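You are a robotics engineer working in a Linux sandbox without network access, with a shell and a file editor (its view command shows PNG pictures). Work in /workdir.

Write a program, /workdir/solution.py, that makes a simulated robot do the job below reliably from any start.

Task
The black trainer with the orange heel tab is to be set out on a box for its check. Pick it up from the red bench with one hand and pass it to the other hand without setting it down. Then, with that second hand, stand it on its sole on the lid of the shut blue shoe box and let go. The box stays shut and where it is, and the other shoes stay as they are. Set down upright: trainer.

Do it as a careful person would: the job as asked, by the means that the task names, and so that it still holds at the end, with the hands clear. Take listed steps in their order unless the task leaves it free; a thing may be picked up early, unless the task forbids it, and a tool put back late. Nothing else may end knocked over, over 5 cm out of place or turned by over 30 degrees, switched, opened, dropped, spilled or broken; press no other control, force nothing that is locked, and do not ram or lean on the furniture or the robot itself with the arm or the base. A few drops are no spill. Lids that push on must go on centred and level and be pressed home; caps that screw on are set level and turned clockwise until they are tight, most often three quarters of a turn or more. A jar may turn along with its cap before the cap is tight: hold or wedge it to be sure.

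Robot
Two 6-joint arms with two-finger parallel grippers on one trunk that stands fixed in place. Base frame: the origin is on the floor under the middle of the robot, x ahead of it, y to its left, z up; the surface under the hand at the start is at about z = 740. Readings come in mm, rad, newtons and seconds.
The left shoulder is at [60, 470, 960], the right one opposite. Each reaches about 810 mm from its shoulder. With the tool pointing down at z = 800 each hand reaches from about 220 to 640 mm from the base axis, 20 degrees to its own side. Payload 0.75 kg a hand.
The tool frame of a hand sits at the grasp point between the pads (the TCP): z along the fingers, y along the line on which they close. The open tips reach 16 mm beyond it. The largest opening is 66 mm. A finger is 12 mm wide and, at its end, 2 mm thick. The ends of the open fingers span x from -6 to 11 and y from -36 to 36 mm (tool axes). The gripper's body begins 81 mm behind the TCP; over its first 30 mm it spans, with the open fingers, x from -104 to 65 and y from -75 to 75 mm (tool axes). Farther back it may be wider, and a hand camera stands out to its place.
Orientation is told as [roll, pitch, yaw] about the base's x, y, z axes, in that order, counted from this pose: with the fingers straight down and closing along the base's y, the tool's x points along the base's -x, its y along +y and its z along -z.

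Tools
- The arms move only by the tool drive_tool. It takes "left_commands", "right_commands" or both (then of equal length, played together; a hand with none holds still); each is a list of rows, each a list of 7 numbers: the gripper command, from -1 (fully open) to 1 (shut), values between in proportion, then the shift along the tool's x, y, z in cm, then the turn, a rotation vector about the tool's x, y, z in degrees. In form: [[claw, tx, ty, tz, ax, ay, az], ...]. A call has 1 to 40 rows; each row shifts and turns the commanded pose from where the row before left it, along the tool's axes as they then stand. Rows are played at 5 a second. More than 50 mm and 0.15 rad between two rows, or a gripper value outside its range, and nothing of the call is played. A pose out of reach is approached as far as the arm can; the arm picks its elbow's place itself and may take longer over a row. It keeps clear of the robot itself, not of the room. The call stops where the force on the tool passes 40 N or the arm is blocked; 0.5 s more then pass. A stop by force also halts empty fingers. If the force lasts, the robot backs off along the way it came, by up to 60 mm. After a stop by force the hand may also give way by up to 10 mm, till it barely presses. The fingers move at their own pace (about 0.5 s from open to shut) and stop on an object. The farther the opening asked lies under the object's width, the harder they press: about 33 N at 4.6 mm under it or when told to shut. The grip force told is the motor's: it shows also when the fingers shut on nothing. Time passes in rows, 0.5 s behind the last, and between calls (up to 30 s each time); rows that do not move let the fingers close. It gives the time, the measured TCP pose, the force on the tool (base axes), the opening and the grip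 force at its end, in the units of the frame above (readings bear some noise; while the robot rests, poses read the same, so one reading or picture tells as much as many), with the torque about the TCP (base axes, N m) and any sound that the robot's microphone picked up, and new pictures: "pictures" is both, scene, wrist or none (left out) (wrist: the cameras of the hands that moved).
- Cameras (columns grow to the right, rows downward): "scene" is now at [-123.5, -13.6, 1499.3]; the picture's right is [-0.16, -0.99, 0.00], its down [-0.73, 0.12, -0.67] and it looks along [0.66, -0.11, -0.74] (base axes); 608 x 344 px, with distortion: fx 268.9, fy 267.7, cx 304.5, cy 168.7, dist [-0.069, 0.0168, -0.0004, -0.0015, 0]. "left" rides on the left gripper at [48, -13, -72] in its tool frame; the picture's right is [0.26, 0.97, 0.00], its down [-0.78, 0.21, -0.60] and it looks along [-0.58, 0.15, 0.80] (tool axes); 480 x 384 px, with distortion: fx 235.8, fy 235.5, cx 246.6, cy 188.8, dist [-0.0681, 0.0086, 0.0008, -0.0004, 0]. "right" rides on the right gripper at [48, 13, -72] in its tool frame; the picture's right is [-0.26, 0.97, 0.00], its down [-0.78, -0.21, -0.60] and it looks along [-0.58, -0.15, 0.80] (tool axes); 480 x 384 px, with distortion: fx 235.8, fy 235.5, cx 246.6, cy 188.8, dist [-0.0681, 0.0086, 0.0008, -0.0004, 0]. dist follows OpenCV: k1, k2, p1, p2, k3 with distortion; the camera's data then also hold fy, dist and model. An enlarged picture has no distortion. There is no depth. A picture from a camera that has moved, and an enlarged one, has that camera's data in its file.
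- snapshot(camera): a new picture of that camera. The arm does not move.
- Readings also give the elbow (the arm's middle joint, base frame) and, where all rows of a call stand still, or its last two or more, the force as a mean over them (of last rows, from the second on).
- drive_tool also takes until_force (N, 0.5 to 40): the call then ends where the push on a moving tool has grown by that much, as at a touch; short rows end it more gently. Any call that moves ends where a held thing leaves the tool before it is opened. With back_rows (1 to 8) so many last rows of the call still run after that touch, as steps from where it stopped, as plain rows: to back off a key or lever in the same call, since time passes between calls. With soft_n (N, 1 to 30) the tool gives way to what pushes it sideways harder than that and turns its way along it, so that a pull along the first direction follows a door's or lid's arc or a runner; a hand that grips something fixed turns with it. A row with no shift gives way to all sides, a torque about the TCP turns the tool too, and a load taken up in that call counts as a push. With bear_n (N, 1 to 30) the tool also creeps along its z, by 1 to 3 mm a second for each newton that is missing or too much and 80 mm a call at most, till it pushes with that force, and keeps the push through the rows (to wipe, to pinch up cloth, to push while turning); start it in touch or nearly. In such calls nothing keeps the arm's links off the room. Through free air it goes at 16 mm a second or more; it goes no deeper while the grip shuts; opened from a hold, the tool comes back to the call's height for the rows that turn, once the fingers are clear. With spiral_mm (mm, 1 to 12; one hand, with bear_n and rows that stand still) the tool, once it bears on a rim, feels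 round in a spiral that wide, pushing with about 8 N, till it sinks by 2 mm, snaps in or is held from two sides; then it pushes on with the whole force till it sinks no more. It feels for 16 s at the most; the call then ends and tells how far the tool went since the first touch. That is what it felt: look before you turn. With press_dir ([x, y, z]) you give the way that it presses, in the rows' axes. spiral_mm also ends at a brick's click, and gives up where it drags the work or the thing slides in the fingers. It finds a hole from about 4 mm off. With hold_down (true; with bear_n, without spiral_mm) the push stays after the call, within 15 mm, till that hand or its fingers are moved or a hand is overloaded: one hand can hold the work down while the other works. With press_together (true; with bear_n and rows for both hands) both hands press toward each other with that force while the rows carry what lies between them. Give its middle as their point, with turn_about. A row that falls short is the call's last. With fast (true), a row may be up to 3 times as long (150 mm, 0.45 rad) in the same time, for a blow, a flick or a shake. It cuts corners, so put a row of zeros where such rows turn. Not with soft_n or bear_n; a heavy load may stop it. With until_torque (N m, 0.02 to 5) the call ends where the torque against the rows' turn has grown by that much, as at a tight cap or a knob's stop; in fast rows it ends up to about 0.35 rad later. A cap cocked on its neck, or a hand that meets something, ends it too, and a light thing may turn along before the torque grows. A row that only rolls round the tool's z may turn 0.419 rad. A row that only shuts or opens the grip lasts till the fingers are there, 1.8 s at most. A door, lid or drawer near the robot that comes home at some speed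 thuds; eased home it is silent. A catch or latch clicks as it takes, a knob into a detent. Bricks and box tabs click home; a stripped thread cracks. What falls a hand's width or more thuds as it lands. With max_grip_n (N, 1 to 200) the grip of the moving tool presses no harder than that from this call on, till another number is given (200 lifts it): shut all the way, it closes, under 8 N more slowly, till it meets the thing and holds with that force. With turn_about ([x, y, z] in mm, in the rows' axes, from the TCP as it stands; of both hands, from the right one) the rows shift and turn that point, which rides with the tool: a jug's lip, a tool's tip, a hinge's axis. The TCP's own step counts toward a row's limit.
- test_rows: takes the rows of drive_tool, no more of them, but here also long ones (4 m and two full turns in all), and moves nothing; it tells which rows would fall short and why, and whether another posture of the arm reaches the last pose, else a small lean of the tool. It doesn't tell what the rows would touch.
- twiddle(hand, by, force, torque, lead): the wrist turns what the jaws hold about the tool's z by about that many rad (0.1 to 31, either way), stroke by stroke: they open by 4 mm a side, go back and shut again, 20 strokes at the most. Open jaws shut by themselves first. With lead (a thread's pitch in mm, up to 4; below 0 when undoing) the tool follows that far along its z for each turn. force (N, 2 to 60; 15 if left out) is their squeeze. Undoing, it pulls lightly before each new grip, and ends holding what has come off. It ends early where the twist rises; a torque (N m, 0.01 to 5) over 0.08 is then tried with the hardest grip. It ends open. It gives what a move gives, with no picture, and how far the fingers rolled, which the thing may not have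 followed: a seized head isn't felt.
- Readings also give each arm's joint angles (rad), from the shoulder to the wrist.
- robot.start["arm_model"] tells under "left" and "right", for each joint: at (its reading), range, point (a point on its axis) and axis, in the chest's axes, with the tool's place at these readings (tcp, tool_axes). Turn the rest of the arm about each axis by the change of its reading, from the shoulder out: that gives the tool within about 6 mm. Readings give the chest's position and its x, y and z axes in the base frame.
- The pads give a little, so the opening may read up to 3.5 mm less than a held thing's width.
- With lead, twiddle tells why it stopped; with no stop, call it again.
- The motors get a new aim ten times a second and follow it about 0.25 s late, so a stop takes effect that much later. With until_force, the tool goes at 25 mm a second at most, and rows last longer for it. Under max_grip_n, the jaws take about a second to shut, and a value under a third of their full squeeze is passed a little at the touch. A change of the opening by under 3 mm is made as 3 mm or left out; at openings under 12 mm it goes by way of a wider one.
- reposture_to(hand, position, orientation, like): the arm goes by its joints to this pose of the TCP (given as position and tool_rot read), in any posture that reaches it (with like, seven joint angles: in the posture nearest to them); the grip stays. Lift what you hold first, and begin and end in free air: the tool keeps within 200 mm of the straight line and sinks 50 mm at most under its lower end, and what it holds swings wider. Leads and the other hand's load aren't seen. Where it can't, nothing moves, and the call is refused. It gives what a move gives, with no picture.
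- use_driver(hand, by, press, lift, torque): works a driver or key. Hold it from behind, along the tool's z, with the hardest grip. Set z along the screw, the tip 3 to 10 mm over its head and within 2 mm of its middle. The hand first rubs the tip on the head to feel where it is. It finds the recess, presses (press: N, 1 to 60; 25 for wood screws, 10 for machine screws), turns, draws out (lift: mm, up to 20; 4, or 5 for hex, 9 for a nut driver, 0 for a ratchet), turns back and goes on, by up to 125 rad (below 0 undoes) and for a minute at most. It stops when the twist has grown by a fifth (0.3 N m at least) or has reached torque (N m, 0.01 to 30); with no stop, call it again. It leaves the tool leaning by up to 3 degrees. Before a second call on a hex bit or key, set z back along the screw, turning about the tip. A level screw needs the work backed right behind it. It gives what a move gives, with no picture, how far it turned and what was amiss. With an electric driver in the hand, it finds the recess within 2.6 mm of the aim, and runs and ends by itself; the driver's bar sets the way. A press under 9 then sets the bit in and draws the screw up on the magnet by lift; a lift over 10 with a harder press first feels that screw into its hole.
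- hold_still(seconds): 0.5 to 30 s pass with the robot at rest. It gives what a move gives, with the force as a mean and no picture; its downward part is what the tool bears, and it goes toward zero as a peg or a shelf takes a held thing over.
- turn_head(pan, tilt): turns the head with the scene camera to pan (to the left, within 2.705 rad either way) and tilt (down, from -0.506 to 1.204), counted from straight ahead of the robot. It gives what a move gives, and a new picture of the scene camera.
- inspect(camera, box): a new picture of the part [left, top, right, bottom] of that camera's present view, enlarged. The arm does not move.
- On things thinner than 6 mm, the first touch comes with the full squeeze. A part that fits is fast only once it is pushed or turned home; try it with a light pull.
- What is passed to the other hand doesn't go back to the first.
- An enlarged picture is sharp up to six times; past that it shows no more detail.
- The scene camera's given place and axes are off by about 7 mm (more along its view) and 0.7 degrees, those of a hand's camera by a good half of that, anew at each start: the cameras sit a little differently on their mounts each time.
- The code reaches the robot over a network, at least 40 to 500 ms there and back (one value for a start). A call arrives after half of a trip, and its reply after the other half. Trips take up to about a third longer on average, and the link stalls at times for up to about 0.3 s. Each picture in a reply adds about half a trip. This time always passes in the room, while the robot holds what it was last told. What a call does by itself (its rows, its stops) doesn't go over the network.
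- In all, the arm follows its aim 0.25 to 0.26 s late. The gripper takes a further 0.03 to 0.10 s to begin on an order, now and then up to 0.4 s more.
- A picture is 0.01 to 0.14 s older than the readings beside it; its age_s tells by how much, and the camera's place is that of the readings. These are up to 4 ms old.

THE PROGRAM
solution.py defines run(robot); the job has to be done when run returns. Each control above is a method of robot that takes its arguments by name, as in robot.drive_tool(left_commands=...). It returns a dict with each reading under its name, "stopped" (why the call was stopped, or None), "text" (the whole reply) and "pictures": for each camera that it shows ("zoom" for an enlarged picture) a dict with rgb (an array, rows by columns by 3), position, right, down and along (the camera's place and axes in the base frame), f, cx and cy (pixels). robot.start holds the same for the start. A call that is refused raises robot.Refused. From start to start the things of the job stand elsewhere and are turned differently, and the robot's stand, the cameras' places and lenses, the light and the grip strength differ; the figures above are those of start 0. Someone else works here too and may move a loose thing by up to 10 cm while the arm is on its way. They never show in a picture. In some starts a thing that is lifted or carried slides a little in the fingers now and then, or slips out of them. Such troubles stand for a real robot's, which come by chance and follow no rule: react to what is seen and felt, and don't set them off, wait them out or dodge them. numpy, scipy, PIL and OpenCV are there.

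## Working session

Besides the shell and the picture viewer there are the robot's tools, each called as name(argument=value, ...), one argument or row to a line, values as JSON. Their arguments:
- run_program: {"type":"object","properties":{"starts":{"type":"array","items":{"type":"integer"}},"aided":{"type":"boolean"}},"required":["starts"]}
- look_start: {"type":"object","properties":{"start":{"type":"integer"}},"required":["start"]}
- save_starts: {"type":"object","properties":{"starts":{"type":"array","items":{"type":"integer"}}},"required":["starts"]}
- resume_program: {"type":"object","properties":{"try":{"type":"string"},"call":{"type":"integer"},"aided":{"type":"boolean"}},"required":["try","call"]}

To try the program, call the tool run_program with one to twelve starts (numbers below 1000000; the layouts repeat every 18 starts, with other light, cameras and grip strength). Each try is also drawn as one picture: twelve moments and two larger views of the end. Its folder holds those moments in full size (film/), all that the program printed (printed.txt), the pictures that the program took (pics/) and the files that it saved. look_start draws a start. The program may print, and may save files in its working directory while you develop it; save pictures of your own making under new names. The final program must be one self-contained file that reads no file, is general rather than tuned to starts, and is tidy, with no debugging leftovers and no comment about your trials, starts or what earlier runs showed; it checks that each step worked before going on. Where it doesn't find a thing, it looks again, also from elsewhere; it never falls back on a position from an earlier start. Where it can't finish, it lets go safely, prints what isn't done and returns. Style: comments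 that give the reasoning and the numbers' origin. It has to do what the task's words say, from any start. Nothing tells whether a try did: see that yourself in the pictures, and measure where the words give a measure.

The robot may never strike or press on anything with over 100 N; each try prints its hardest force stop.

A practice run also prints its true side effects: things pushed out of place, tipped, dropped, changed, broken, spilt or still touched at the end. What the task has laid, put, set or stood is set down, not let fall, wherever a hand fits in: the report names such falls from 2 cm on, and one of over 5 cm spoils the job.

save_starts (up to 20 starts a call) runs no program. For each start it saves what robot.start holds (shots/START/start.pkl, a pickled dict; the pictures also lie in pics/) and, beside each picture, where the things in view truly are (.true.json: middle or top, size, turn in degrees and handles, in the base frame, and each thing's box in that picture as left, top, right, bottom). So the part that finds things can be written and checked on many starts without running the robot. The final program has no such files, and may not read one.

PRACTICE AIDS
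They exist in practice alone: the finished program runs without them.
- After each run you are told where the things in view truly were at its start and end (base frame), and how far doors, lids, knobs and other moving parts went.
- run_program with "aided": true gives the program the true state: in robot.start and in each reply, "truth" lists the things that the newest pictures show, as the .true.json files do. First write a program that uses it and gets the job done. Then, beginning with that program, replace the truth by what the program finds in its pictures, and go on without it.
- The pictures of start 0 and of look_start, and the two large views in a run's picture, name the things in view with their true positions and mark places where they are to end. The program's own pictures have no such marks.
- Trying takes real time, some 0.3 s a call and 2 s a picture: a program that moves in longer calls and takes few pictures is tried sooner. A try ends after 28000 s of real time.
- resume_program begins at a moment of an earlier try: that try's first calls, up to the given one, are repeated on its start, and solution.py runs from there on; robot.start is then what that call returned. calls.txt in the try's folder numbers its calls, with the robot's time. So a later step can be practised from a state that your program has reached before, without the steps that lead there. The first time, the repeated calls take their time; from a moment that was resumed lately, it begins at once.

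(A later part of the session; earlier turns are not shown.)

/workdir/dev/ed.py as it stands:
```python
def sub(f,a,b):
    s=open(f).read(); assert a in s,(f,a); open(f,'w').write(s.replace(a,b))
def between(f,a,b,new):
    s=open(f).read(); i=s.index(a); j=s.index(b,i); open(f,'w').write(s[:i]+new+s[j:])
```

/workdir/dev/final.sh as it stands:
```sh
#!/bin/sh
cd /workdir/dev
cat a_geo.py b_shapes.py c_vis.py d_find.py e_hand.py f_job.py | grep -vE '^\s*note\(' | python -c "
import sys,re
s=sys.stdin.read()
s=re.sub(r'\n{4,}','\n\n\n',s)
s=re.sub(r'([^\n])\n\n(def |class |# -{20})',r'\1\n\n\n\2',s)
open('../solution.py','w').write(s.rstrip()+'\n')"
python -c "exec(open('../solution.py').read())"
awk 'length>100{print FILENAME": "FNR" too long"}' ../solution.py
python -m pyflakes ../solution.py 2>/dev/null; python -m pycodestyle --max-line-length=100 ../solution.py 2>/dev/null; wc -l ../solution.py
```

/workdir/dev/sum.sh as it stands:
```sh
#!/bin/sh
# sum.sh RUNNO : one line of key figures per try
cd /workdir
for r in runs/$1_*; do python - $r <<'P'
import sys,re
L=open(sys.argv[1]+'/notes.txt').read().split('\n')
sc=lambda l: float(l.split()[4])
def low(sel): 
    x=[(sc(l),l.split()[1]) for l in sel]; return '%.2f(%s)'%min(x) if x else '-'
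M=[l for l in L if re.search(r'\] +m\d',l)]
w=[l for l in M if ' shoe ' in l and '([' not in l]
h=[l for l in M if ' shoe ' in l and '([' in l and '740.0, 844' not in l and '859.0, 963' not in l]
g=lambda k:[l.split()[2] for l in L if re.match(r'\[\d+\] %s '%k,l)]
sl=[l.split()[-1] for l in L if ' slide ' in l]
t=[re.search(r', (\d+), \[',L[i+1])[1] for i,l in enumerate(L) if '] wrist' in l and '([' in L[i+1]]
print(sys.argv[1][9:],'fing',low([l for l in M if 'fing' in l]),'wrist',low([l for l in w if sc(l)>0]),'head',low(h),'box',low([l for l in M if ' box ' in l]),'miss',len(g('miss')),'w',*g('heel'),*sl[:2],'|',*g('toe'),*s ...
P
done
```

```bash
cd /workdir; dev/sum.sh 039; for r in runs/039_*; do echo -n "$(grep -h '] leeway' $r/notes.txt | awk '{print $4}' | sort -n | head -1) "; done; echo; dev/final.sh; sed -n '/^# -* the job/,$p' solution.py | sed -n '48,520p'
```

```text
start134 fing 0.75(m001) wrist 0.53(m020) head 0.87(m012) box 0.73(m024) miss 7 w 20.0 20.0 20.0 | 42.2 39.2 tilt 0 prints 0
start136 fing 0.97(m002) wrist 0.41(m018) head 0.61(m036) box 0.85(m039) miss 8 w 20.2 20.0 19.6 | 41.5 39.7 tilt 4 prints 0
start139 fing 0.99(m002) wrist 0.43(m045) head 0.55(m046) box 0.89(m049) miss 10 w 19.4 19.5 19.0 | 41.7 39.3 tilt 3 prints 1
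start140 fing 0.99(m001) wrist 0.52(m029) head 0.82(m019) box 0.79(m034) miss 10 w 19.4 19.1 18.7 | 41.0 40.0 tilt 5 prints 1
start141 fing 0.99(m002) wrist 0.58(m028) head 0.64(m047) box 0.89(m050) miss 13 w 19.1 18.7 18.3 | 41.3 39.8 tilt 5 prints 1
start143 fing 0.84(m001) wrist 0.61(m017) head 0.82(m032) box 0.78(m024) miss 7 w 21.3 21.3 21.0 | 42.2 39.5 tilt 4 prints 0
start144 fing 0.91(m001) wrist 0.55(m016) head 0.37(m036) box 0.91(m039) miss 8 w 19.8 19.6 19.1 | 41.9 39.8 tilt 7 prints 0
start145 fing 0.79(m001) wrist 0.56(m023) head 0.78(m040) box 0.71(m032) miss 10 w 20.9 20.9 20.5 | 41.4 39.5 tilt 2 prints 0
start146 fing 0.96(m001) wrist 0.57(m017) head 0.66(m035) box 0.89(m052) miss 8 w 19.5 19.4 19.2 | 41.8 39.6 tilt 3 prints 0
start147 fing 0.93(m001) wrist 0.50(m026) head 0.57(m036) box 0.87(m043) miss 7 w 18.9 18.7 18.2 | 41.2 39.4 tilt 3 prints 1
start148 fing 0.73(m001) wrist 0.51(m015) head 0.83(m034) box 0.89(m037) miss 8 w 16.6 16.6 16.3 | 41.9 39.6 tilt 4 prints 0
start149 fing 0.92(m001) wrist 0.56(m024) head 0.79(m037) box 0.69(m028) miss 7 w 19.5 19.5 19.2 | 41.5 39.7 tilt 4 prints 0
26.2 22.2 24.9 28.5 26.2 32.2 29.5 21.5 31.4 7.4 27.0 26.0 
1102 ../solution.py
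            for t in np.linspace(0, 1, int(np.abs(change).max() / 15) + 2)[1:]
            for yaw, pitch, roll in [angles[0] + t * change]]


class Job:
    """What is known of the room, how far the job has got, and the steps that take it on."""

    def __init__(self, robot):
        self.robot = robot
        self.readings = dict(robot.start)
        self.hands = [Hand(robot, self.readings, side) for side in ("left", "right")]
        self.first, self.second = self.hands
        self.scene = None       # the head's newest whole view
        self.lid = None         # the middle of the lid's top, its x toward the robot
        self.holder = None      # the hand that has the trainer
        self.grip = None        # that hand's pose in the trainer's frame
        self.taken_from = None  # where the trainer stood when it was picked up
        self.attempts = 0       # how often a hand has set out to pick it up
        self.setbacks = 0       # how many steps have failed with the present grip
        self.passed = False

    @property
    def by_toe(self):
        return self.grip[0, 3] > 0

    @property
    def rack(self):
        """The x at which the shoe rack begins: 80 mm behind the far end of the box."""
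        return self.lid[0, 3] + 160 + 80

    # ---- looking

    def enlarged(self, view, shape, pose, margin=18):
        """A new, enlarged head picture round a shape. A hand's view is near enough as it is."""
        if view is not self.scene:
            return view
        pixels = view.project(apply(pose, np.vstack(shape)))
        size = view.value.shape[::-1]
        low = np.clip(pixels.min(axis=0) - margin, 0, np.subtract(size, 40))
        high = np.clip(pixels.max(axis=0) + margin, low + 40, size)
        reply = self.robot.inspect(camera="scene", box=[int(edge) for edge in (*low, *high)])
        return View(reply["pictures"]["zoom"])

    def views(self):
        """The bench as the head sees it, turned three ways, and then as each hand does."""
        for pan, tilt in ((0, 0.9), (0.3, 1.0), (-0.2, 0.8)):
            reply = self.robot.turn_head(pan=pan, tilt=tilt)
            self.readings.update(reply)
            self.scene = View(reply["pictures"]["scene"])
            yield self.scene
        for hand in self.hands:
            hand.swing(shift(330, 170 * hand.outward, 1100) @ DOWN)
            view = hand.look()
            hand.swing(hand.rest)
            yield view

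    def find_box(self, view):
        # Seen at a slant, lid and sides together make a patch some 75 mm larger than the lid.
        for place in patches(view, view.blue, 400, 270, BENCH + LID / 2, 2):
            match = max((box_in(view).fit(raised(place, BENCH) @ turn(z=angle),
                                          (30, 30, 8, 1, 1, 20))
                         for angle in range(0, 180, 30)), key=Match.worth)
            matcher = box_in(self.enlarged(view, BOX, match.pose))
            match = matcher.search(match.pose, (15, 15, 8, 1, 1, 5), tries=5)
            if match.score > SEEN:
                return match.pose
        return None

    def find_trainer(self, view):
        """The dark thing on bench or lid that has the trainer's outline and the orange tab."""
        for level in (BENCH + LID, BENCH) if self.passed else (BENCH, BENCH + LID):
            for place in patches(view, view.dark, 280, 115, level + 40, 4):
                place = raised(place, level)
                close = self.enlarged(view, grown(TRAINER, 15), place)
                match = max((trainer_in(close).search(place @ turn(z=angle),
                                                      (20, 20, 8, 1, 1, 10), tries=6)
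                             for angle in (0, 180)), key=Match.worth)
                if match.score > SEEN and shows_tab(close, match.pose):
                    return match.pose
        return None

    def survey(self):
        """Finds the box and the upright trainer, with both hands at rest. Gives the trainer."""
        trainer = box = None
        for view in self.views():
            trainer = self.find_trainer(view) if trainer is None else trainer
            box = self.find_box(view) if box is None else box
            if trainer is not None and box is not None:
                self.lid = standing(box, box[2, 3] + LID) @ turn(z=180 * (box[0, 0] > 0))
                return trainer
        raise Trouble(f"the {'box' if box is None else 'upright trainer'} is not to be seen")

    def seen_by_head(self):
        """The held trainer as the head sees it, else as the holding hand does."""
        trainer = self.held()
        hand = [apply(self.grip, piece) for piece in gripper(self.holder.width)]
        matcher = trainer_in(self.enlarged(self.scene, TRAINER, trainer), hand)
        # The arm's readings are off by up to 6 degrees.
        match = matcher.search(trainer, (15, 15, 15, 6, 6, 6), (self.grip @ TIPS)[:3, 3])
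        return match.pose if match.score > SEEN else trainer

    @staticmethod
    def seen_by_hand(hand, guess, spread, pivot, least):
        """The trainer's pose by the readings of a hand that is on its way to it."""
        matcher = trainer_in(hand.look())
        match = matcher.search(guess, np.repeat(spread, 3), pivot)
        if match.score < least:
            raise Trouble(f"the trainer is not where the {hand.side} hand expects it")
        # Pushed along its length, the trainer would still fit the old pose with both sides.
        pose = matcher.doubt(match, (50, 50, 3, 1, 1, 4), pivot).pose
        if apart(match.pose, pose)[0] > 20:
            raise Trouble("the trainer has been moved")
        return pose

    def held(self):
        """Looks how the trainer now sits in the hand. Gives its pose by that arm's readings."""
        hand = self.holder
        matcher = trainer_in(hand.look())
        match = Match(matcher, hand.pose @ inv(self.grip))
        for spread in (5, 12):
            match = matcher.doubt(match, [spread] * 6, (self.grip @ TIPS)[:3, 3])
            if match.score > FAINT:
                break
        if match.score <= FAINT or hand.empty:
            raise Trouble(f"the trainer is not to be seen in the {hand.side} hand")
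        self.grip = inv(match.pose) @ hand.pose
        return match.pose

    def check_box(self, trainer):
        """Looks past the held trainer whether somebody has moved the box."""
        box = raised(self.lid, -LID)
        view = self.enlarged(self.scene, BOX, box, margin=35)   # 35 px are 10 cm on the bench
        view.hide(grown(TRAINER, 8), trainer)
        view.hide(grown(gripper(self.holder.width), 8), trainer @ self.grip)
        match = box_in(view).search(box, (50, 50, 8, 1, 1, 8))
        if match.score < 0:
            raise Trouble("the box is gone from its place")
        if match.score > SEEN:
            self.lid = standing(match.pose, self.lid[2, 3])

    # ---- planning

    def over_lid(self, height, pitch):
        """The trainer along the lid with its toe to the robot and its heel this high."""
        return pitched(raised(self.lid, height), pitch, HEEL_EDGE)

    def way_to_lid(self, trainer, share=0):
        """From the meeting: the heel comes up first, and then the trainer goes over the lid.

        A share of its turn may be made while the heel comes up, which keeps the wrist bent.
        """
        goal = self.over_lid(70, TOE_UP)
        toe = shift(*apply(trainer, TOE))
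        turned = toe @ turn(z=share * heading(inv(standing(trainer, 0)) @ goal)) @ inv(toe)
        level = pitched(turned @ trainer, TOE_UP - np.degrees(np.arcsin(trainer[2, 0])), TOE)
        return [level] + carried(level, goal)

    def meetings(self, grip):
        """Poses of the trainer in which both hands reach it, the easiest for the arms first.

        The toe points at the second arm and 30 degrees up, so that this hand comes from above.
        With its middle 120 mm higher than the lid, the heel then clears the box by 55 mm.
        """
        side = self.first.outward
        taking = toe_grip(self.second.outward)
        poses = [shift(x, side * y, BENCH + LID + 120) @ turn(z=-side * yaw) @ turn(y=-30)
                 for x, y, yaw in block((330, 360, 390), range(-60, 300, 30), range(95, 160, 10))]
        poses.sort(key=lambda pose: -min(self.first.ease(pose @ grip),
                                         self.second.ease(pose @ taking)))
        for pose in poses:
            way = [p @ taking for p in [pose] + self.way_to_lid(pose)]
            # Ten degrees are kept in hand for what the cameras will correct.
            if (self.first.leeway([pose @ grip, pose @ grip @ shift(z=-60)]) > 10
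                    and self.second.leeway([way[0] @ shift(70, 0, -120)] + way) > 10):
                yield pose

    def goals(self, grip):
        """Where the trainer may be carried by the heel.

        The second hand has the heel only if it lost the toe; it then goes straight to the lid.
        """
        if not self.passed:
            return itertools.islice(self.meetings(grip), 8)
        return [self.over_lid(70, 0) @ turn(z=yaw) for yaw in (180, 0, 165, 195, 15, -15)]

    def way_by_heel(self, hand, trainer, grip, spare):
        """Poses of the trainer to a goal that leave the joints this angle to spare, or None.

        Before it turns, it goes 60 mm higher than the box, back to x = 440, where it swings
        clear of the shoe rack, and as far toward the shoulder as the arm needs. It turns a
        little on the way up only where the wrist would otherwise meet its limit. The toe comes
        up last, since that stretches the arm.
        """
        inward = hand.shoulder[:2] - trainer[:2, 3]
        rise = max(BENCH + LID + 60 - apply(trainer, np.vstack(RINGS))[:, 2].min(), 0)
        for goal in self.goals(grip):
            for yaw, pull, about in itertools.product((0, 15, -15), range(0, 200, 40), (0, 1)):
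                back = inward * pull / np.linalg.norm(inward)
                back[0] = min(back[0], 440 - trainer[0, 3])
                lifted = shift(*back, rise) @ trainer @ turn(z=yaw)
                way = [shift(*back / 3, max(rise - 60, 0)) @ trainer @ turn(z=yaw / 2), lifted]
                way += carried(lifted, standing(goal, goal[2, 3]), about) + [goal]
                if hand.leeway([pose @ grip for pose in [trainer] + way]) > spare:
                    return way
        return None

    def has_room(self, pose):
        """Whether the gripper keeps off the box and the shoe rack."""
        corners = apply(pose, np.vstack(gripper(HEEL_OPENING)))
        x, y, z = apply(inv(self.lid), corners).T
        at_box = (np.abs(x) < 165) & (np.abs(y) < 105) & (z < 20)
        return not at_box.any() and corners[:, 0].max() < self.rack - 10

    def grip_for_heel(self, hand, trainer):
        """The grip in which the hand can take and carry the trainer, or None.

        The hand may face either way. The way with the shorter turn to the meeting comes first,
        unless it nears a joint's limit or the rack. After every two attempts the other one
        does, which shows the camera another side.
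        """
        def drawbacks(grip):
            farthest = apply(trainer @ grip, np.vstack(gripper(0)))[:, 0].max()
            return (hand.leeway([hand.leaning(trainer @ grip @ ABOVE)]) < 15,
                    max(farthest, self.rack - 50))

        grips = sorted(map(heel_grip, (hand.outward, -hand.outward)), key=drawbacks)
        for grip in grips if self.attempts % 4 < 2 else reversed(grips):
            above, on = hand.leaning(trainer @ grip @ ABOVE), hand.leaning(trainer @ grip)
            # With over 8 degrees of extra lean the inner finger would meet the tongue.
            if (apart(on, trainer @ grip)[1] < 8.5 and self.has_room(on)
                    and hand.leeway([above, on]) > 5
                    and self.way_by_heel(hand, trainer, inv(trainer) @ on, 5)):
                return grip
        return None

    def better_place(self, hand, trainer):
        """The shortest slide over bare bench after which the hand can take the heel."""
        inward = np.r_[hand.shoulder[:2] - trainer[:2, 3], 0]
        covered = self.scene.mask(grown(TRAINER, 15), trainer)
        for distance, angle in itertools.product(range(30, 200, 30),
                                                 sorted(range(-150, 181, 30), key=abs)):
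            way = apply(turn(z=angle), inward / np.linalg.norm(inward))
            slide = shift(*way * (distance + 20))   # head and hand disagree by up to 20 mm
            needed = self.scene.mask(FOOTPRINT, slide @ trainer) > covered
            if (needed.any() and self.scene.red[needed].mean() > 0.95 and
                    self.grip_for_heel(hand, shift(*way * distance) @ trainer) is not None):
                return slide
        raise Trouble(f"the trainer is out of the {hand.side} hand's reach")

    # ---- steps

    def close_in(self, hand, trainer, grip, stages):
        """Leads the open hand to a grip by its own camera. Gives the trainer's pose.

        Each stage is an offset from the grip and the miss allowed there, in the tool's axes.
        The first look has to make up for the errors of head and arm; later ones only follow.
        """
        pivot = (grip @ TIPS)[:3, 3]
        trainer = self.seen_by_hand(hand, trainer, (20, 4), pivot, SEEN)
        for offset, allowed in stages:
            short = 0
            for _ in range(5):
                hand.move(hand.leaning(trainer @ grip @ shift(*offset)), mm=8)
                trainer = self.seen_by_hand(hand, trainer, (6, 1.5), pivot, FAINT)
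                miss = step_to(hand.leaning(trainer @ grip @ shift(*offset)), hand.pose)
                if (np.abs(miss[:3]) < allowed).all():
                    break
                if -miss[2] > short > allowed[2]:   # aiming again would only press harder
                    raise Trouble(f"the {hand.side} hand is held up on its way")
                short = -miss[2] - 2
            else:
                raise Trouble(f"the {hand.side} hand does not come to its place on the trainer")
        return trainer

    def carry(self, way, mm=25):
        self.holder.move(*[pose @ self.grip for pose in way], mm=mm, degrees=7)

    def draw_nearer(self, hand, trainer):
        """Slides the trainer over the bench by its instep, to where the hand reaches its heel."""
        slide = self.better_place(hand, trainer)
        grip = max((instep_grip(facing) for facing in (1, -1)), key=lambda grip: hand.leeway(
            [hand.leaning(trainer @ grip @ ABOVE), hand.leaning(trainer @ grip)]))
        hand.opening = hand.WIDEST
        hand.swing(hand.leaning(trainer @ grip @ ABOVE))
        self.close_in(hand, trainer, grip, [
            ((0, 0, -90), (10, 10, 15)), ((0, 0, -40), (8, 4, 8)), ((0, 0, 0), (10, 8, 15))])
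        hand.shut()
        if hand.width < 40:
            raise Trouble("the fingers did not shut on the instep")
        hand.move(slide @ hand.pose, mm=10)
        hand.grip(hand.WIDEST)

    def pick_up(self, hand, trainer, grip):
        self.attempts += 1
        hand.opening = HEEL_OPENING
        hand.swing(hand.leaning(trainer @ grip @ ABOVE))
        # The aim has to be best 60 mm out, before the inner finger enters the collar.
        trainer = self.close_in(hand, trainer, grip, [
            ((0, 0, -95), (10, 10, 15)), ((-2, 0, -60), (3.5, 5, 8)),
            ((-2, 0, -32), (4.5, 6, 8)), ((0, 0, 0), (8, 9, 12))])
        hand.shut()
        if hand.empty or hand.width > 30:     # wall, padding and tab are about 20 mm thick
            raise Trouble("the fingers did not shut on the heel")
        self.holder, self.grip, self.taken_from = hand, inv(trainer) @ hand.pose, trainer
        self.carry([raised(trainer, 40)], mm=12)

    def carry_by_heel(self):
        """Carries the trainer, as it has settled in the hand, to a goal. Gives that goal."""
        trainer = self.held()
        for spare in (20, 5, 0):
            way = self.way_by_heel(self.holder, trainer, self.grip, spare)
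            if way:
                self.carry(way)
                return way[-1]
        raise Trouble(f"the {self.holder.side} arm has no way to carry the trainer")

    def pass_over(self):
        giver, taker = self.first, self.second
        meeting = self.carry_by_heel()
        trainer = self.seen_by_head()
        # The arm sags under the load, which its readings do not tell.
        righted = meeting @ inv(trainer) @ giver.pose
        if apart(meeting, trainer)[1] > 6 and giver.leeway([giver.pose, righted]) > 3:
            giver.move(righted)
            trainer = self.seen_by_head()
        grip = toe_grip(taker.outward)
        taker.opening = taker.WIDEST
        # The hand's camera looks across the fingers at 37 degrees, so the hand comes in at a
        # slant to keep the toe in view. The open fingers have 8 mm to spare on either side.
        taker.swing(trainer @ grip @ shift(70, 0, -120))
        trainer = self.close_in(taker, trainer, grip, [
            ((40, 0, -70), (8, 5, 10)), ((15, 0, -30), (5, 3, 8)), ((0, 0, 0), (5, 4, 12))])
        taker.shut()
        if not 30 < taker.width < 60:
            raise Trouble("the fingers did not shut on the toe")
        self.holder, self.grip = taker, inv(trainer) @ taker.pose
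        self.passed, self.setbacks = True, 0
        giver.withdraw()

    def set_down(self):
        """Lowers the trainer till its heel bears on the lid, and lets go.

        The head sees both trainer and box, so the error of its own place drops out.
        """
        hand = self.holder
        if self.by_toe:
            trainer = self.held()
            way = max((self.way_to_lid(trainer, share) for share in (0, 0.25, 0.5)),
                      key=lambda way: hand.leeway([pose @ self.grip for pose in [trainer] + way]))
            self.carry(way, mm=20)
        else:
            self.carry_by_heel()
        pitch = TOE_UP if self.by_toe else 0
        for height in (60, 25, -4):     # the soft arm takes up the last 4 mm
            seen = self.seen_by_head()
            if height > 0:
                self.check_box(seen)
            goal = self.over_lid(height, pitch)
            if not self.by_toe:
                goal = goal @ turn(z=heading(inv(goal) @ seen))
            hand.move(goal @ inv(seen) @ hand.pose, mm=12)
        self.release(self.seen_by_head())

    def release(self, trainer):
        """Lets go of the trainer, whose heel is down.

        A finger under the toe would end up between sole and lid. So the hand, with a light
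        grip, rolls up about the fingertip on the cap while it lowers the toe: the other finger
        slides forward under the upturned end of the sole. As the open hand then draws out, the
        toe slides down that finger onto the lid.
        """
        hand, self.holder = self.holder, None
        if not self.by_toe:
            hand.grip(HEEL_OPENING)
            return
        to_arm = hand.pose @ inv(trainer @ self.grip)   # from the head's frame to the readings'
        up = np.sign(self.grip[2, 1])
        tip = self.grip @ TIPS @ shift(y=up * hand.width / 2)
        dip = np.degrees(np.arcsin(-tip[2, 2]))
        # At 42 degrees the toe has pushed the fingers 60 mm apart; at their stop it would jam.
        rolled = tip @ turn(x=up * (42 - dip)) @ inv(TIPS @ shift(y=up * 60 / 2))
        flat = standing(trainer @ shift(*HEEL_EDGE), self.lid[2, 3]) @ inv(shift(*HEEL_EDGE))
        hand.squeeze = 5
        # The thin fingertip must not press on the card. It aims at the middle of the 19 mm gap
        # under the end of the sole, and rises as far as the opening will lower it.
        hand.move(to_arm @ raised(flat, 8) @ rolled, mm=5, degrees=4)
        hand.move(raised(hand.pose, (hand.WIDEST - hand.width) / 2 * np.cos(np.radians(42))))
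        hand.grip(hand.WIDEST)
        hand.move(shift(*flat[:3, :3] @ (40, 0, 10)) @ hand.pose, mm=5)

    def put_back(self):
        """Lowers a trainer that is still held onto the nearest safe place, and lets go."""
        hand = self.holder
        place = self.over_lid(0, TOE_UP) if self.by_toe else self.taken_from
        with contextlib.suppress(Trouble):
            hand.swing(hand.leaning(raised(place, 180) @ self.grip))
            self.carry([place], mm=12)
        self.release(hand.pose @ inv(self.grip))

    def clear_hands(self):
        """Sends each hand that holds nothing to its rest."""
        if self.holder and self.holder.empty:
            self.holder = None
        for hand in self.hands:
            if hand is not self.holder:
                hand.withdraw()

    def stands_on_lid(self, trainer):
        """Whether the whole width of the sole is on the lid, and all but its upturned end."""
        x, y, z = (inv(self.lid) @ trainer)[:3, 3]
        return abs(x) < 60 and abs(y) < 50 and abs(z) < 30

    def advance(self):
        """Goes on from where the job stands. Tells whether it has seen the job done."""
        self.clear_hands()
        self.setbacks = self.setbacks + 1 if self.holder else 0
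        if self.setbacks > 4:   # this grip leads nowhere
            self.put_back()
            return False
        if not self.holder:
            trainer = self.survey()
            if self.passed and self.stands_on_lid(trainer):
                return True
            if not self.passed:     # the hand on the side of the box is the second
                on_left = trainer[1, 3] > self.lid[1, 3]
                self.first, self.second = self.hands if on_left else self.hands[::-1]
            hand = self.second if self.passed else self.first
            grip = self.grip_for_heel(hand, trainer)
            if grip is None:
                self.draw_nearer(hand, trainer)
                return False
            self.pick_up(hand, trainer, grip)
        if not self.passed:
            self.pass_over()
        self.set_down()
        return False


def run(robot):
    job = Job(robot)
    for hand in job.hands:
        with contextlib.suppress(Trouble):      # the mount as told is the next best
            hand.calibrate()
    for _ in range(16):     # two rounds do it where nothing goes wrong
        try:
            if job.advance():
                print("The trainer has been passed on and stands on the lid.")
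                return
        except Trouble as trouble:
            print(f"Looking again: {trouble}.")
    with contextlib.suppress(Trouble):
        job.clear_hands()
        if job.holder:
            job.put_back()
            job.clear_hands()
    if not job.passed:
        print("Not done: the trainer has not been passed to the other hand.")
    print("Not done: the trainer has not been seen to stand on the lid.")
```

```bash
cd /workdir/dev && python - <<'P'
from ed import *
sub('f_job.py','''        for spare in (20, 5, 0):
''','''        # 20 degrees keep the elbow bent. The grip was chosen for 5, which settling may use up.
        for spare in (20, 5, 0):
''')
sub('f_job.py','''                short = -miss[2] - 2
''','''                short = -miss[2] - 2    # less than 2 mm of gain is within a look's error
''')
sub('f_job.py','''have 8 mm to spare on either side.
''','''have 8 mm to spare on either side.
        # Over the last 30 mm the arm knows the depth better than the outline tells it.
''')
sub('f_job.py','''        if not 30 < taker.width < 60:
''','''        if not 30 < taker.width < 60:     # squeezed, the toe reads about 42 mm
''')
sub('f_job.py','''"""The x at which the shoe rack begins: 80 mm behind the far end of the box."""''','''"""The x beyond which the bench is left to the shoe rack: 80 mm behind the box."""''')
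P
./final.sh; grep -n 'note\|truth\|open(\|start [0-9]' ../solution.py; sed -n 1,20p ../solution.py
```

```text
1104 ../solution.py
"""Passes the black trainer from hand to hand and stands it on the lid of the blue box.

One hand pinches the heel wall and holds the trainer out. The other takes it by the toe, sets its
heel on the lid and rolls off the toe. Trainer and box are found by laying their outlines onto the
pictures. The arms' readings are some degrees off, so each grip is steered by that hand's camera
and the setting down by the head's. After any step that fails, the job goes on from what the
fingers feel and the cameras show.
"""

import contextlib
import itertools

import cv2
import numpy as np
from scipy.spatial.transform import Rotation


# ---------------------------------------------------------------- geometry
# Poses are 4 x 4 matrices; lengths are in mm and angles in degrees.
```

run_program(
  starts=[2016,3115,4268,5331,6412,7529,8646,9763,10880,11997,13114,14231],
)

```text
start 2016: the program ran to its end; ended at 139 s after 69 calls; force stops 0; side effects: none; picture: runs/040_start2016/film.png
truly, at the start (base frame, mm): orange-tabbed trainer middle [424.0, 211.0, 792.0], turned 105.0 degrees; box lid middle [512.0, -150.0, 842.0], turned 0.0 degrees; shoe box middle [512.0, -150.0, 798.0], turned 0.0 degrees
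truly, at the end (base frame, mm): orange-tabbed trainer middle [484.0, -150.0, 911.0], turned 179.0 degrees; box lid middle [512.0, -150.0, 842.0], turned 0.0 degrees; gym shoe middle [472.0, 448.0, 790.0], turned 0.0 degrees
The trainer has been passed on and stands on the lid.

start 3115: the program ran to its end; ended at 149 s after 83 calls; force stops 0; side effects: none; picture: runs/040_start3115/film.png
truly, at the start (base frame, mm): orange-tabbed trainer middle [542.0, 379.0, 792.0], turned 149.0 degrees; box lid middle [460.0, -24.0, 842.0], turned 0.0 degrees; shoe box middle [460.0, -24.0, 798.0], turned 0.0 degrees
truly, at the end (base frame, mm): orange-tabbed trainer middle [461.0, -24.0, 911.0], turned -178.0 degrees; box lid middle [460.0, -24.0, 842.0], turned 0.0 degrees; gym shoe middle [420.0, 574.0, 790.0], turned 0.0 degrees; scrubbing brush middle [387.0, -829.0, 782.0], turned -10.0 degrees
The trainer has been passed on and stands on the lid.

start 4268: the program ran to its end; ended at 127 s after 71 calls; force stops 0; side effects: none; picture: runs/040_start4268/film.png
truly, at the start (base frame, mm): orange-tabbed trainer middle [485.0, 216.0, 792.0], turned -64.0 degrees; box lid middle [410.0, -97.0, 842.0], turned 0.0 degrees; shoe box middle [410.0, -97.0, 798.0], turned 0.0 degrees
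truly, at the end (base frame, mm): orange-tabbed trainer middle [412.0, -91.0, 911.0], turned 178.0 degrees; box lid middle [410.0, -97.0, 842.0], turned 0.0 degrees; gym shoe middle [370.0, 501.0, 790.0], turned 0.0 degrees
Looking again: the trainer is not where the left hand expects it.
The trainer has been passed on and stands on the lid.

start 5331: the program ran to its end; ended at 177 s after 83 calls; force stops 0; side effects: none; picture: runs/040_start5331/film.png
truly, at the start (base frame, mm): orange-tabbed trainer middle [371.0, 83.0, 792.0], turned 143.0 degrees; box lid middle [511.0, -200.0, 842.0], turned 0.0 degrees; shoe box middle [511.0, -200.0, 798.0], turned 0.0 degrees
truly, at the end (base frame, mm): orange-tabbed trainer middle [508.0, -206.0, 911.0], turned -179.0 degrees; box lid middle [511.0, -200.0, 842.0], turned 0.0 degrees; gym shoe middle [471.0, 398.0, 790.0], turned 0.0 degrees
Looking again: the left hand is held up on its way.
The trainer has been passed on and stands on the lid.

start 6412: the program ran to its end; ended at 112 s after 62 calls; force stops 0; side effects: none; picture: runs/040_start6412/film.png
truly, at the start (base frame, mm): orange-tabbed trainer middle [414.0, 309.0, 792.0], turned -102.0 degrees; box lid middle [410.0, -82.0, 842.0], turned 0.0 degrees; shoe box middle [410.0, -82.0, 798.0], turned 0.0 degrees; gym shoe middle [370.0, 516.0, 790.0], turned 0.0 degrees; green-striped trainer middle [780.0, 282.0, 1187.0], turned 0.0 degrees; trail shoe middle [788.0, 281.0, 1017.0], turned 1.0 degrees; green-striped trainer middle [781.0, 169.0, 1186.0], turned -1.0 degrees; trail shoe middle [790.0, 169.0, 1017.0], turned -1.0 degrees
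truly, at the end (base frame, mm): orange-tabbed trainer middle [412.0, -82.0, 911.0], turned 179.0 degrees; box lid middle [410.0, -82.0, 842.0], turned 0.0 degrees; gym shoe middle [370.0, 516.0, 790.0], turned 0.0 degrees
The trainer has been passed on and stands on the lid.

start 7529: the program ran to its end; ended at 125 s after 62 calls; force stops 0; side effects: none; picture: runs/040_start7529/film.png
truly, at the start (base frame, mm): orange-tabbed trainer middle [362.0, 286.0, 792.0], turned -44.0 degrees; box lid middle [460.0, -12.0, 842.0], turned 0.0 degrees; shoe box middle [460.0, -12.0, 798.0], turned 0.0 degrees; gym shoe middle [420.0, 586.0, 790.0], turned 0.0 degrees
truly, at the end (base frame, mm): orange-tabbed trainer middle [451.0, -8.0, 911.0], turned -179.0 degrees; box lid middle [460.0, -12.0, 842.0], turned 0.0 degrees; gym shoe middle [420.0, 586.0, 790.0], turned 0.0 degrees
The trainer has been passed on and stands on the lid.

start 8646: the program ran to its end; ended at 120 s after 66 calls; force stops 0; side effects: none; picture: runs/040_start8646/film.png
truly, at the start (base frame, mm): orange-tabbed trainer middle [395.0, 296.0, 792.0], turned -39.0 degrees; box lid middle [510.0, -61.0, 842.0], turned 0.0 degrees; shoe box middle [510.0, -61.0, 798.0], turned 0.0 degrees
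truly, at the end (base frame, mm): orange-tabbed trainer middle [495.0, -64.0, 911.0], turned -179.0 degrees; box lid middle [510.0, -61.0, 842.0], turned 0.0 degrees; gym shoe middle [470.0, 537.0, 790.0], turned 0.0 degrees; scrubbing brush middle [437.0, -829.0, 782.0], turned -10.0 degrees
The trainer has been passed on and stands on the lid.

start 9763: the program ran to its end; ended at 126 s after 65 calls; force stops 0; side effects: none; picture: runs/040_start9763/film.png
truly, at the start (base frame, mm): orange-tabbed trainer middle [345.0, 153.0, 792.0], turned 110.0 degrees; box lid middle [403.0, -150.0, 842.0], turned 0.0 degrees; shoe box middle [403.0, -150.0, 798.0], turned 0.0 degrees
truly, at the end (base frame, mm): orange-tabbed trainer middle [399.0, -151.0, 911.0], turned -179.0 degrees; box lid middle [403.0, -150.0, 842.0], turned 0.0 degrees; gym shoe middle [363.0, 448.0, 790.0], turned 0.0 degrees
The trainer has been passed on and stands on the lid.

start 10880: the program ran to its end; ended at 136 s after 72 calls; force stops 0; side effects: none; picture: runs/040_start10880/film.png
truly, at the start (base frame, mm): orange-tabbed trainer middle [396.0, 371.0, 792.0], turned -155.0 degrees; box lid middle [460.0, -35.0, 842.0], turned 0.0 degrees; shoe box middle [460.0, -35.0, 798.0], turned 0.0 degrees
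truly, at the end (base frame, mm): orange-tabbed trainer middle [457.0, -31.0, 911.0], turned -179.0 degrees; box lid middle [460.0, -35.0, 842.0], turned 0.0 degrees; gym shoe middle [420.0, 563.0, 790.0], turned 0.0 degrees
Looking again: the trainer is not where the left hand expects it.
The trainer has been passed on and stands on the lid.

start 11997: the program ran to its end; ended at 126 s after 73 calls; force stops 0; side effects: none; picture: runs/040_start11997/film.png
truly, at the start (base frame, mm): orange-tabbed trainer middle [451.0, 269.0, 792.0], turned -46.0 degrees; box lid middle [410.0, -69.0, 842.0], turned 0.0 degrees; shoe box middle [410.0, -69.0, 798.0], turned 0.0 degrees; gym shoe middle [370.0, 529.0, 790.0], turned 0.0 degrees; green-striped trainer middle [781.0, 332.0, 1187.0], turned 0.0 degrees; green-striped trainer middle [781.0, 219.0, 1186.0], turned -1.0 degrees
truly, at the end (base frame, mm): orange-tabbed trainer middle [401.0, -70.0, 911.0], turned -180.0 degrees; box lid middle [410.0, -69.0, 842.0], turned 0.0 degrees; gym shoe middle [370.0, 529.0, 790.0], turned 0.0 degrees; scrubbing brush middle [337.0, -829.0, 782.0], turned -10.0 degrees
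Looking again: the trainer is not where the left hand expects it.
The trainer has been passed on and stands on the lid.

start 13114: the program ran to its end; ended at 246 s after 102 calls; force stops 0; side effects: none; picture: runs/040_start13114/film.png
truly, at the start (base frame, mm): orange-tabbed trainer middle [392.0, 139.0, 792.0], turned 169.0 degrees; box lid middle [460.0, -289.0, 842.0], turned 0.0 degrees; shoe box middle [460.0, -289.0, 798.0], turned 0.0 degrees; gym shoe middle [420.0, 309.0, 790.0], turned 0.0 degrees
truly, at the end (base frame, mm): orange-tabbed trainer middle [464.0, -291.0, 911.0], turned -178.0 degrees; box lid middle [460.0, -289.0, 842.0], turned 0.0 degrees; gym shoe middle [420.0, 309.0, 790.0], turned 0.0 degrees; scrubbing brush middle [387.0, -829.0, 782.0], turned -10.0 degrees; shoe box middle [460.0, -289.0, 798.0], turned 0.0 degrees
Looking again: the trainer is not where the left hand expects it.
The trainer has been passed on and stands on the lid.

start 14231: the program ran to its end; ended at 145 s after 74 calls; force stops 0; side effects: none; picture: runs/040_start14231/film.png
truly, at the start (base frame, mm): orange-tabbed trainer middle [390.0, -12.0, 792.0], turned -86.0 degrees; box lid middle [510.0, -333.0, 842.0], turned 0.0 degrees; shoe box middle [510.0, -333.0, 798.0], turned 0.0 degrees; gym shoe middle [470.0, 265.0, 790.0], turned 0.0 degrees
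truly, at the end (base frame, mm): orange-tabbed trainer middle [510.0, -331.0, 911.0], turned -179.0 degrees; box lid middle [510.0, -333.0, 842.0], turned 0.0 degrees; shoe box middle [510.0, -333.0, 798.0], turned 0.0 degrees
Looking again: the trainer is not where the left hand expects it.
The trainer has been passed on and stands on the lid.
```

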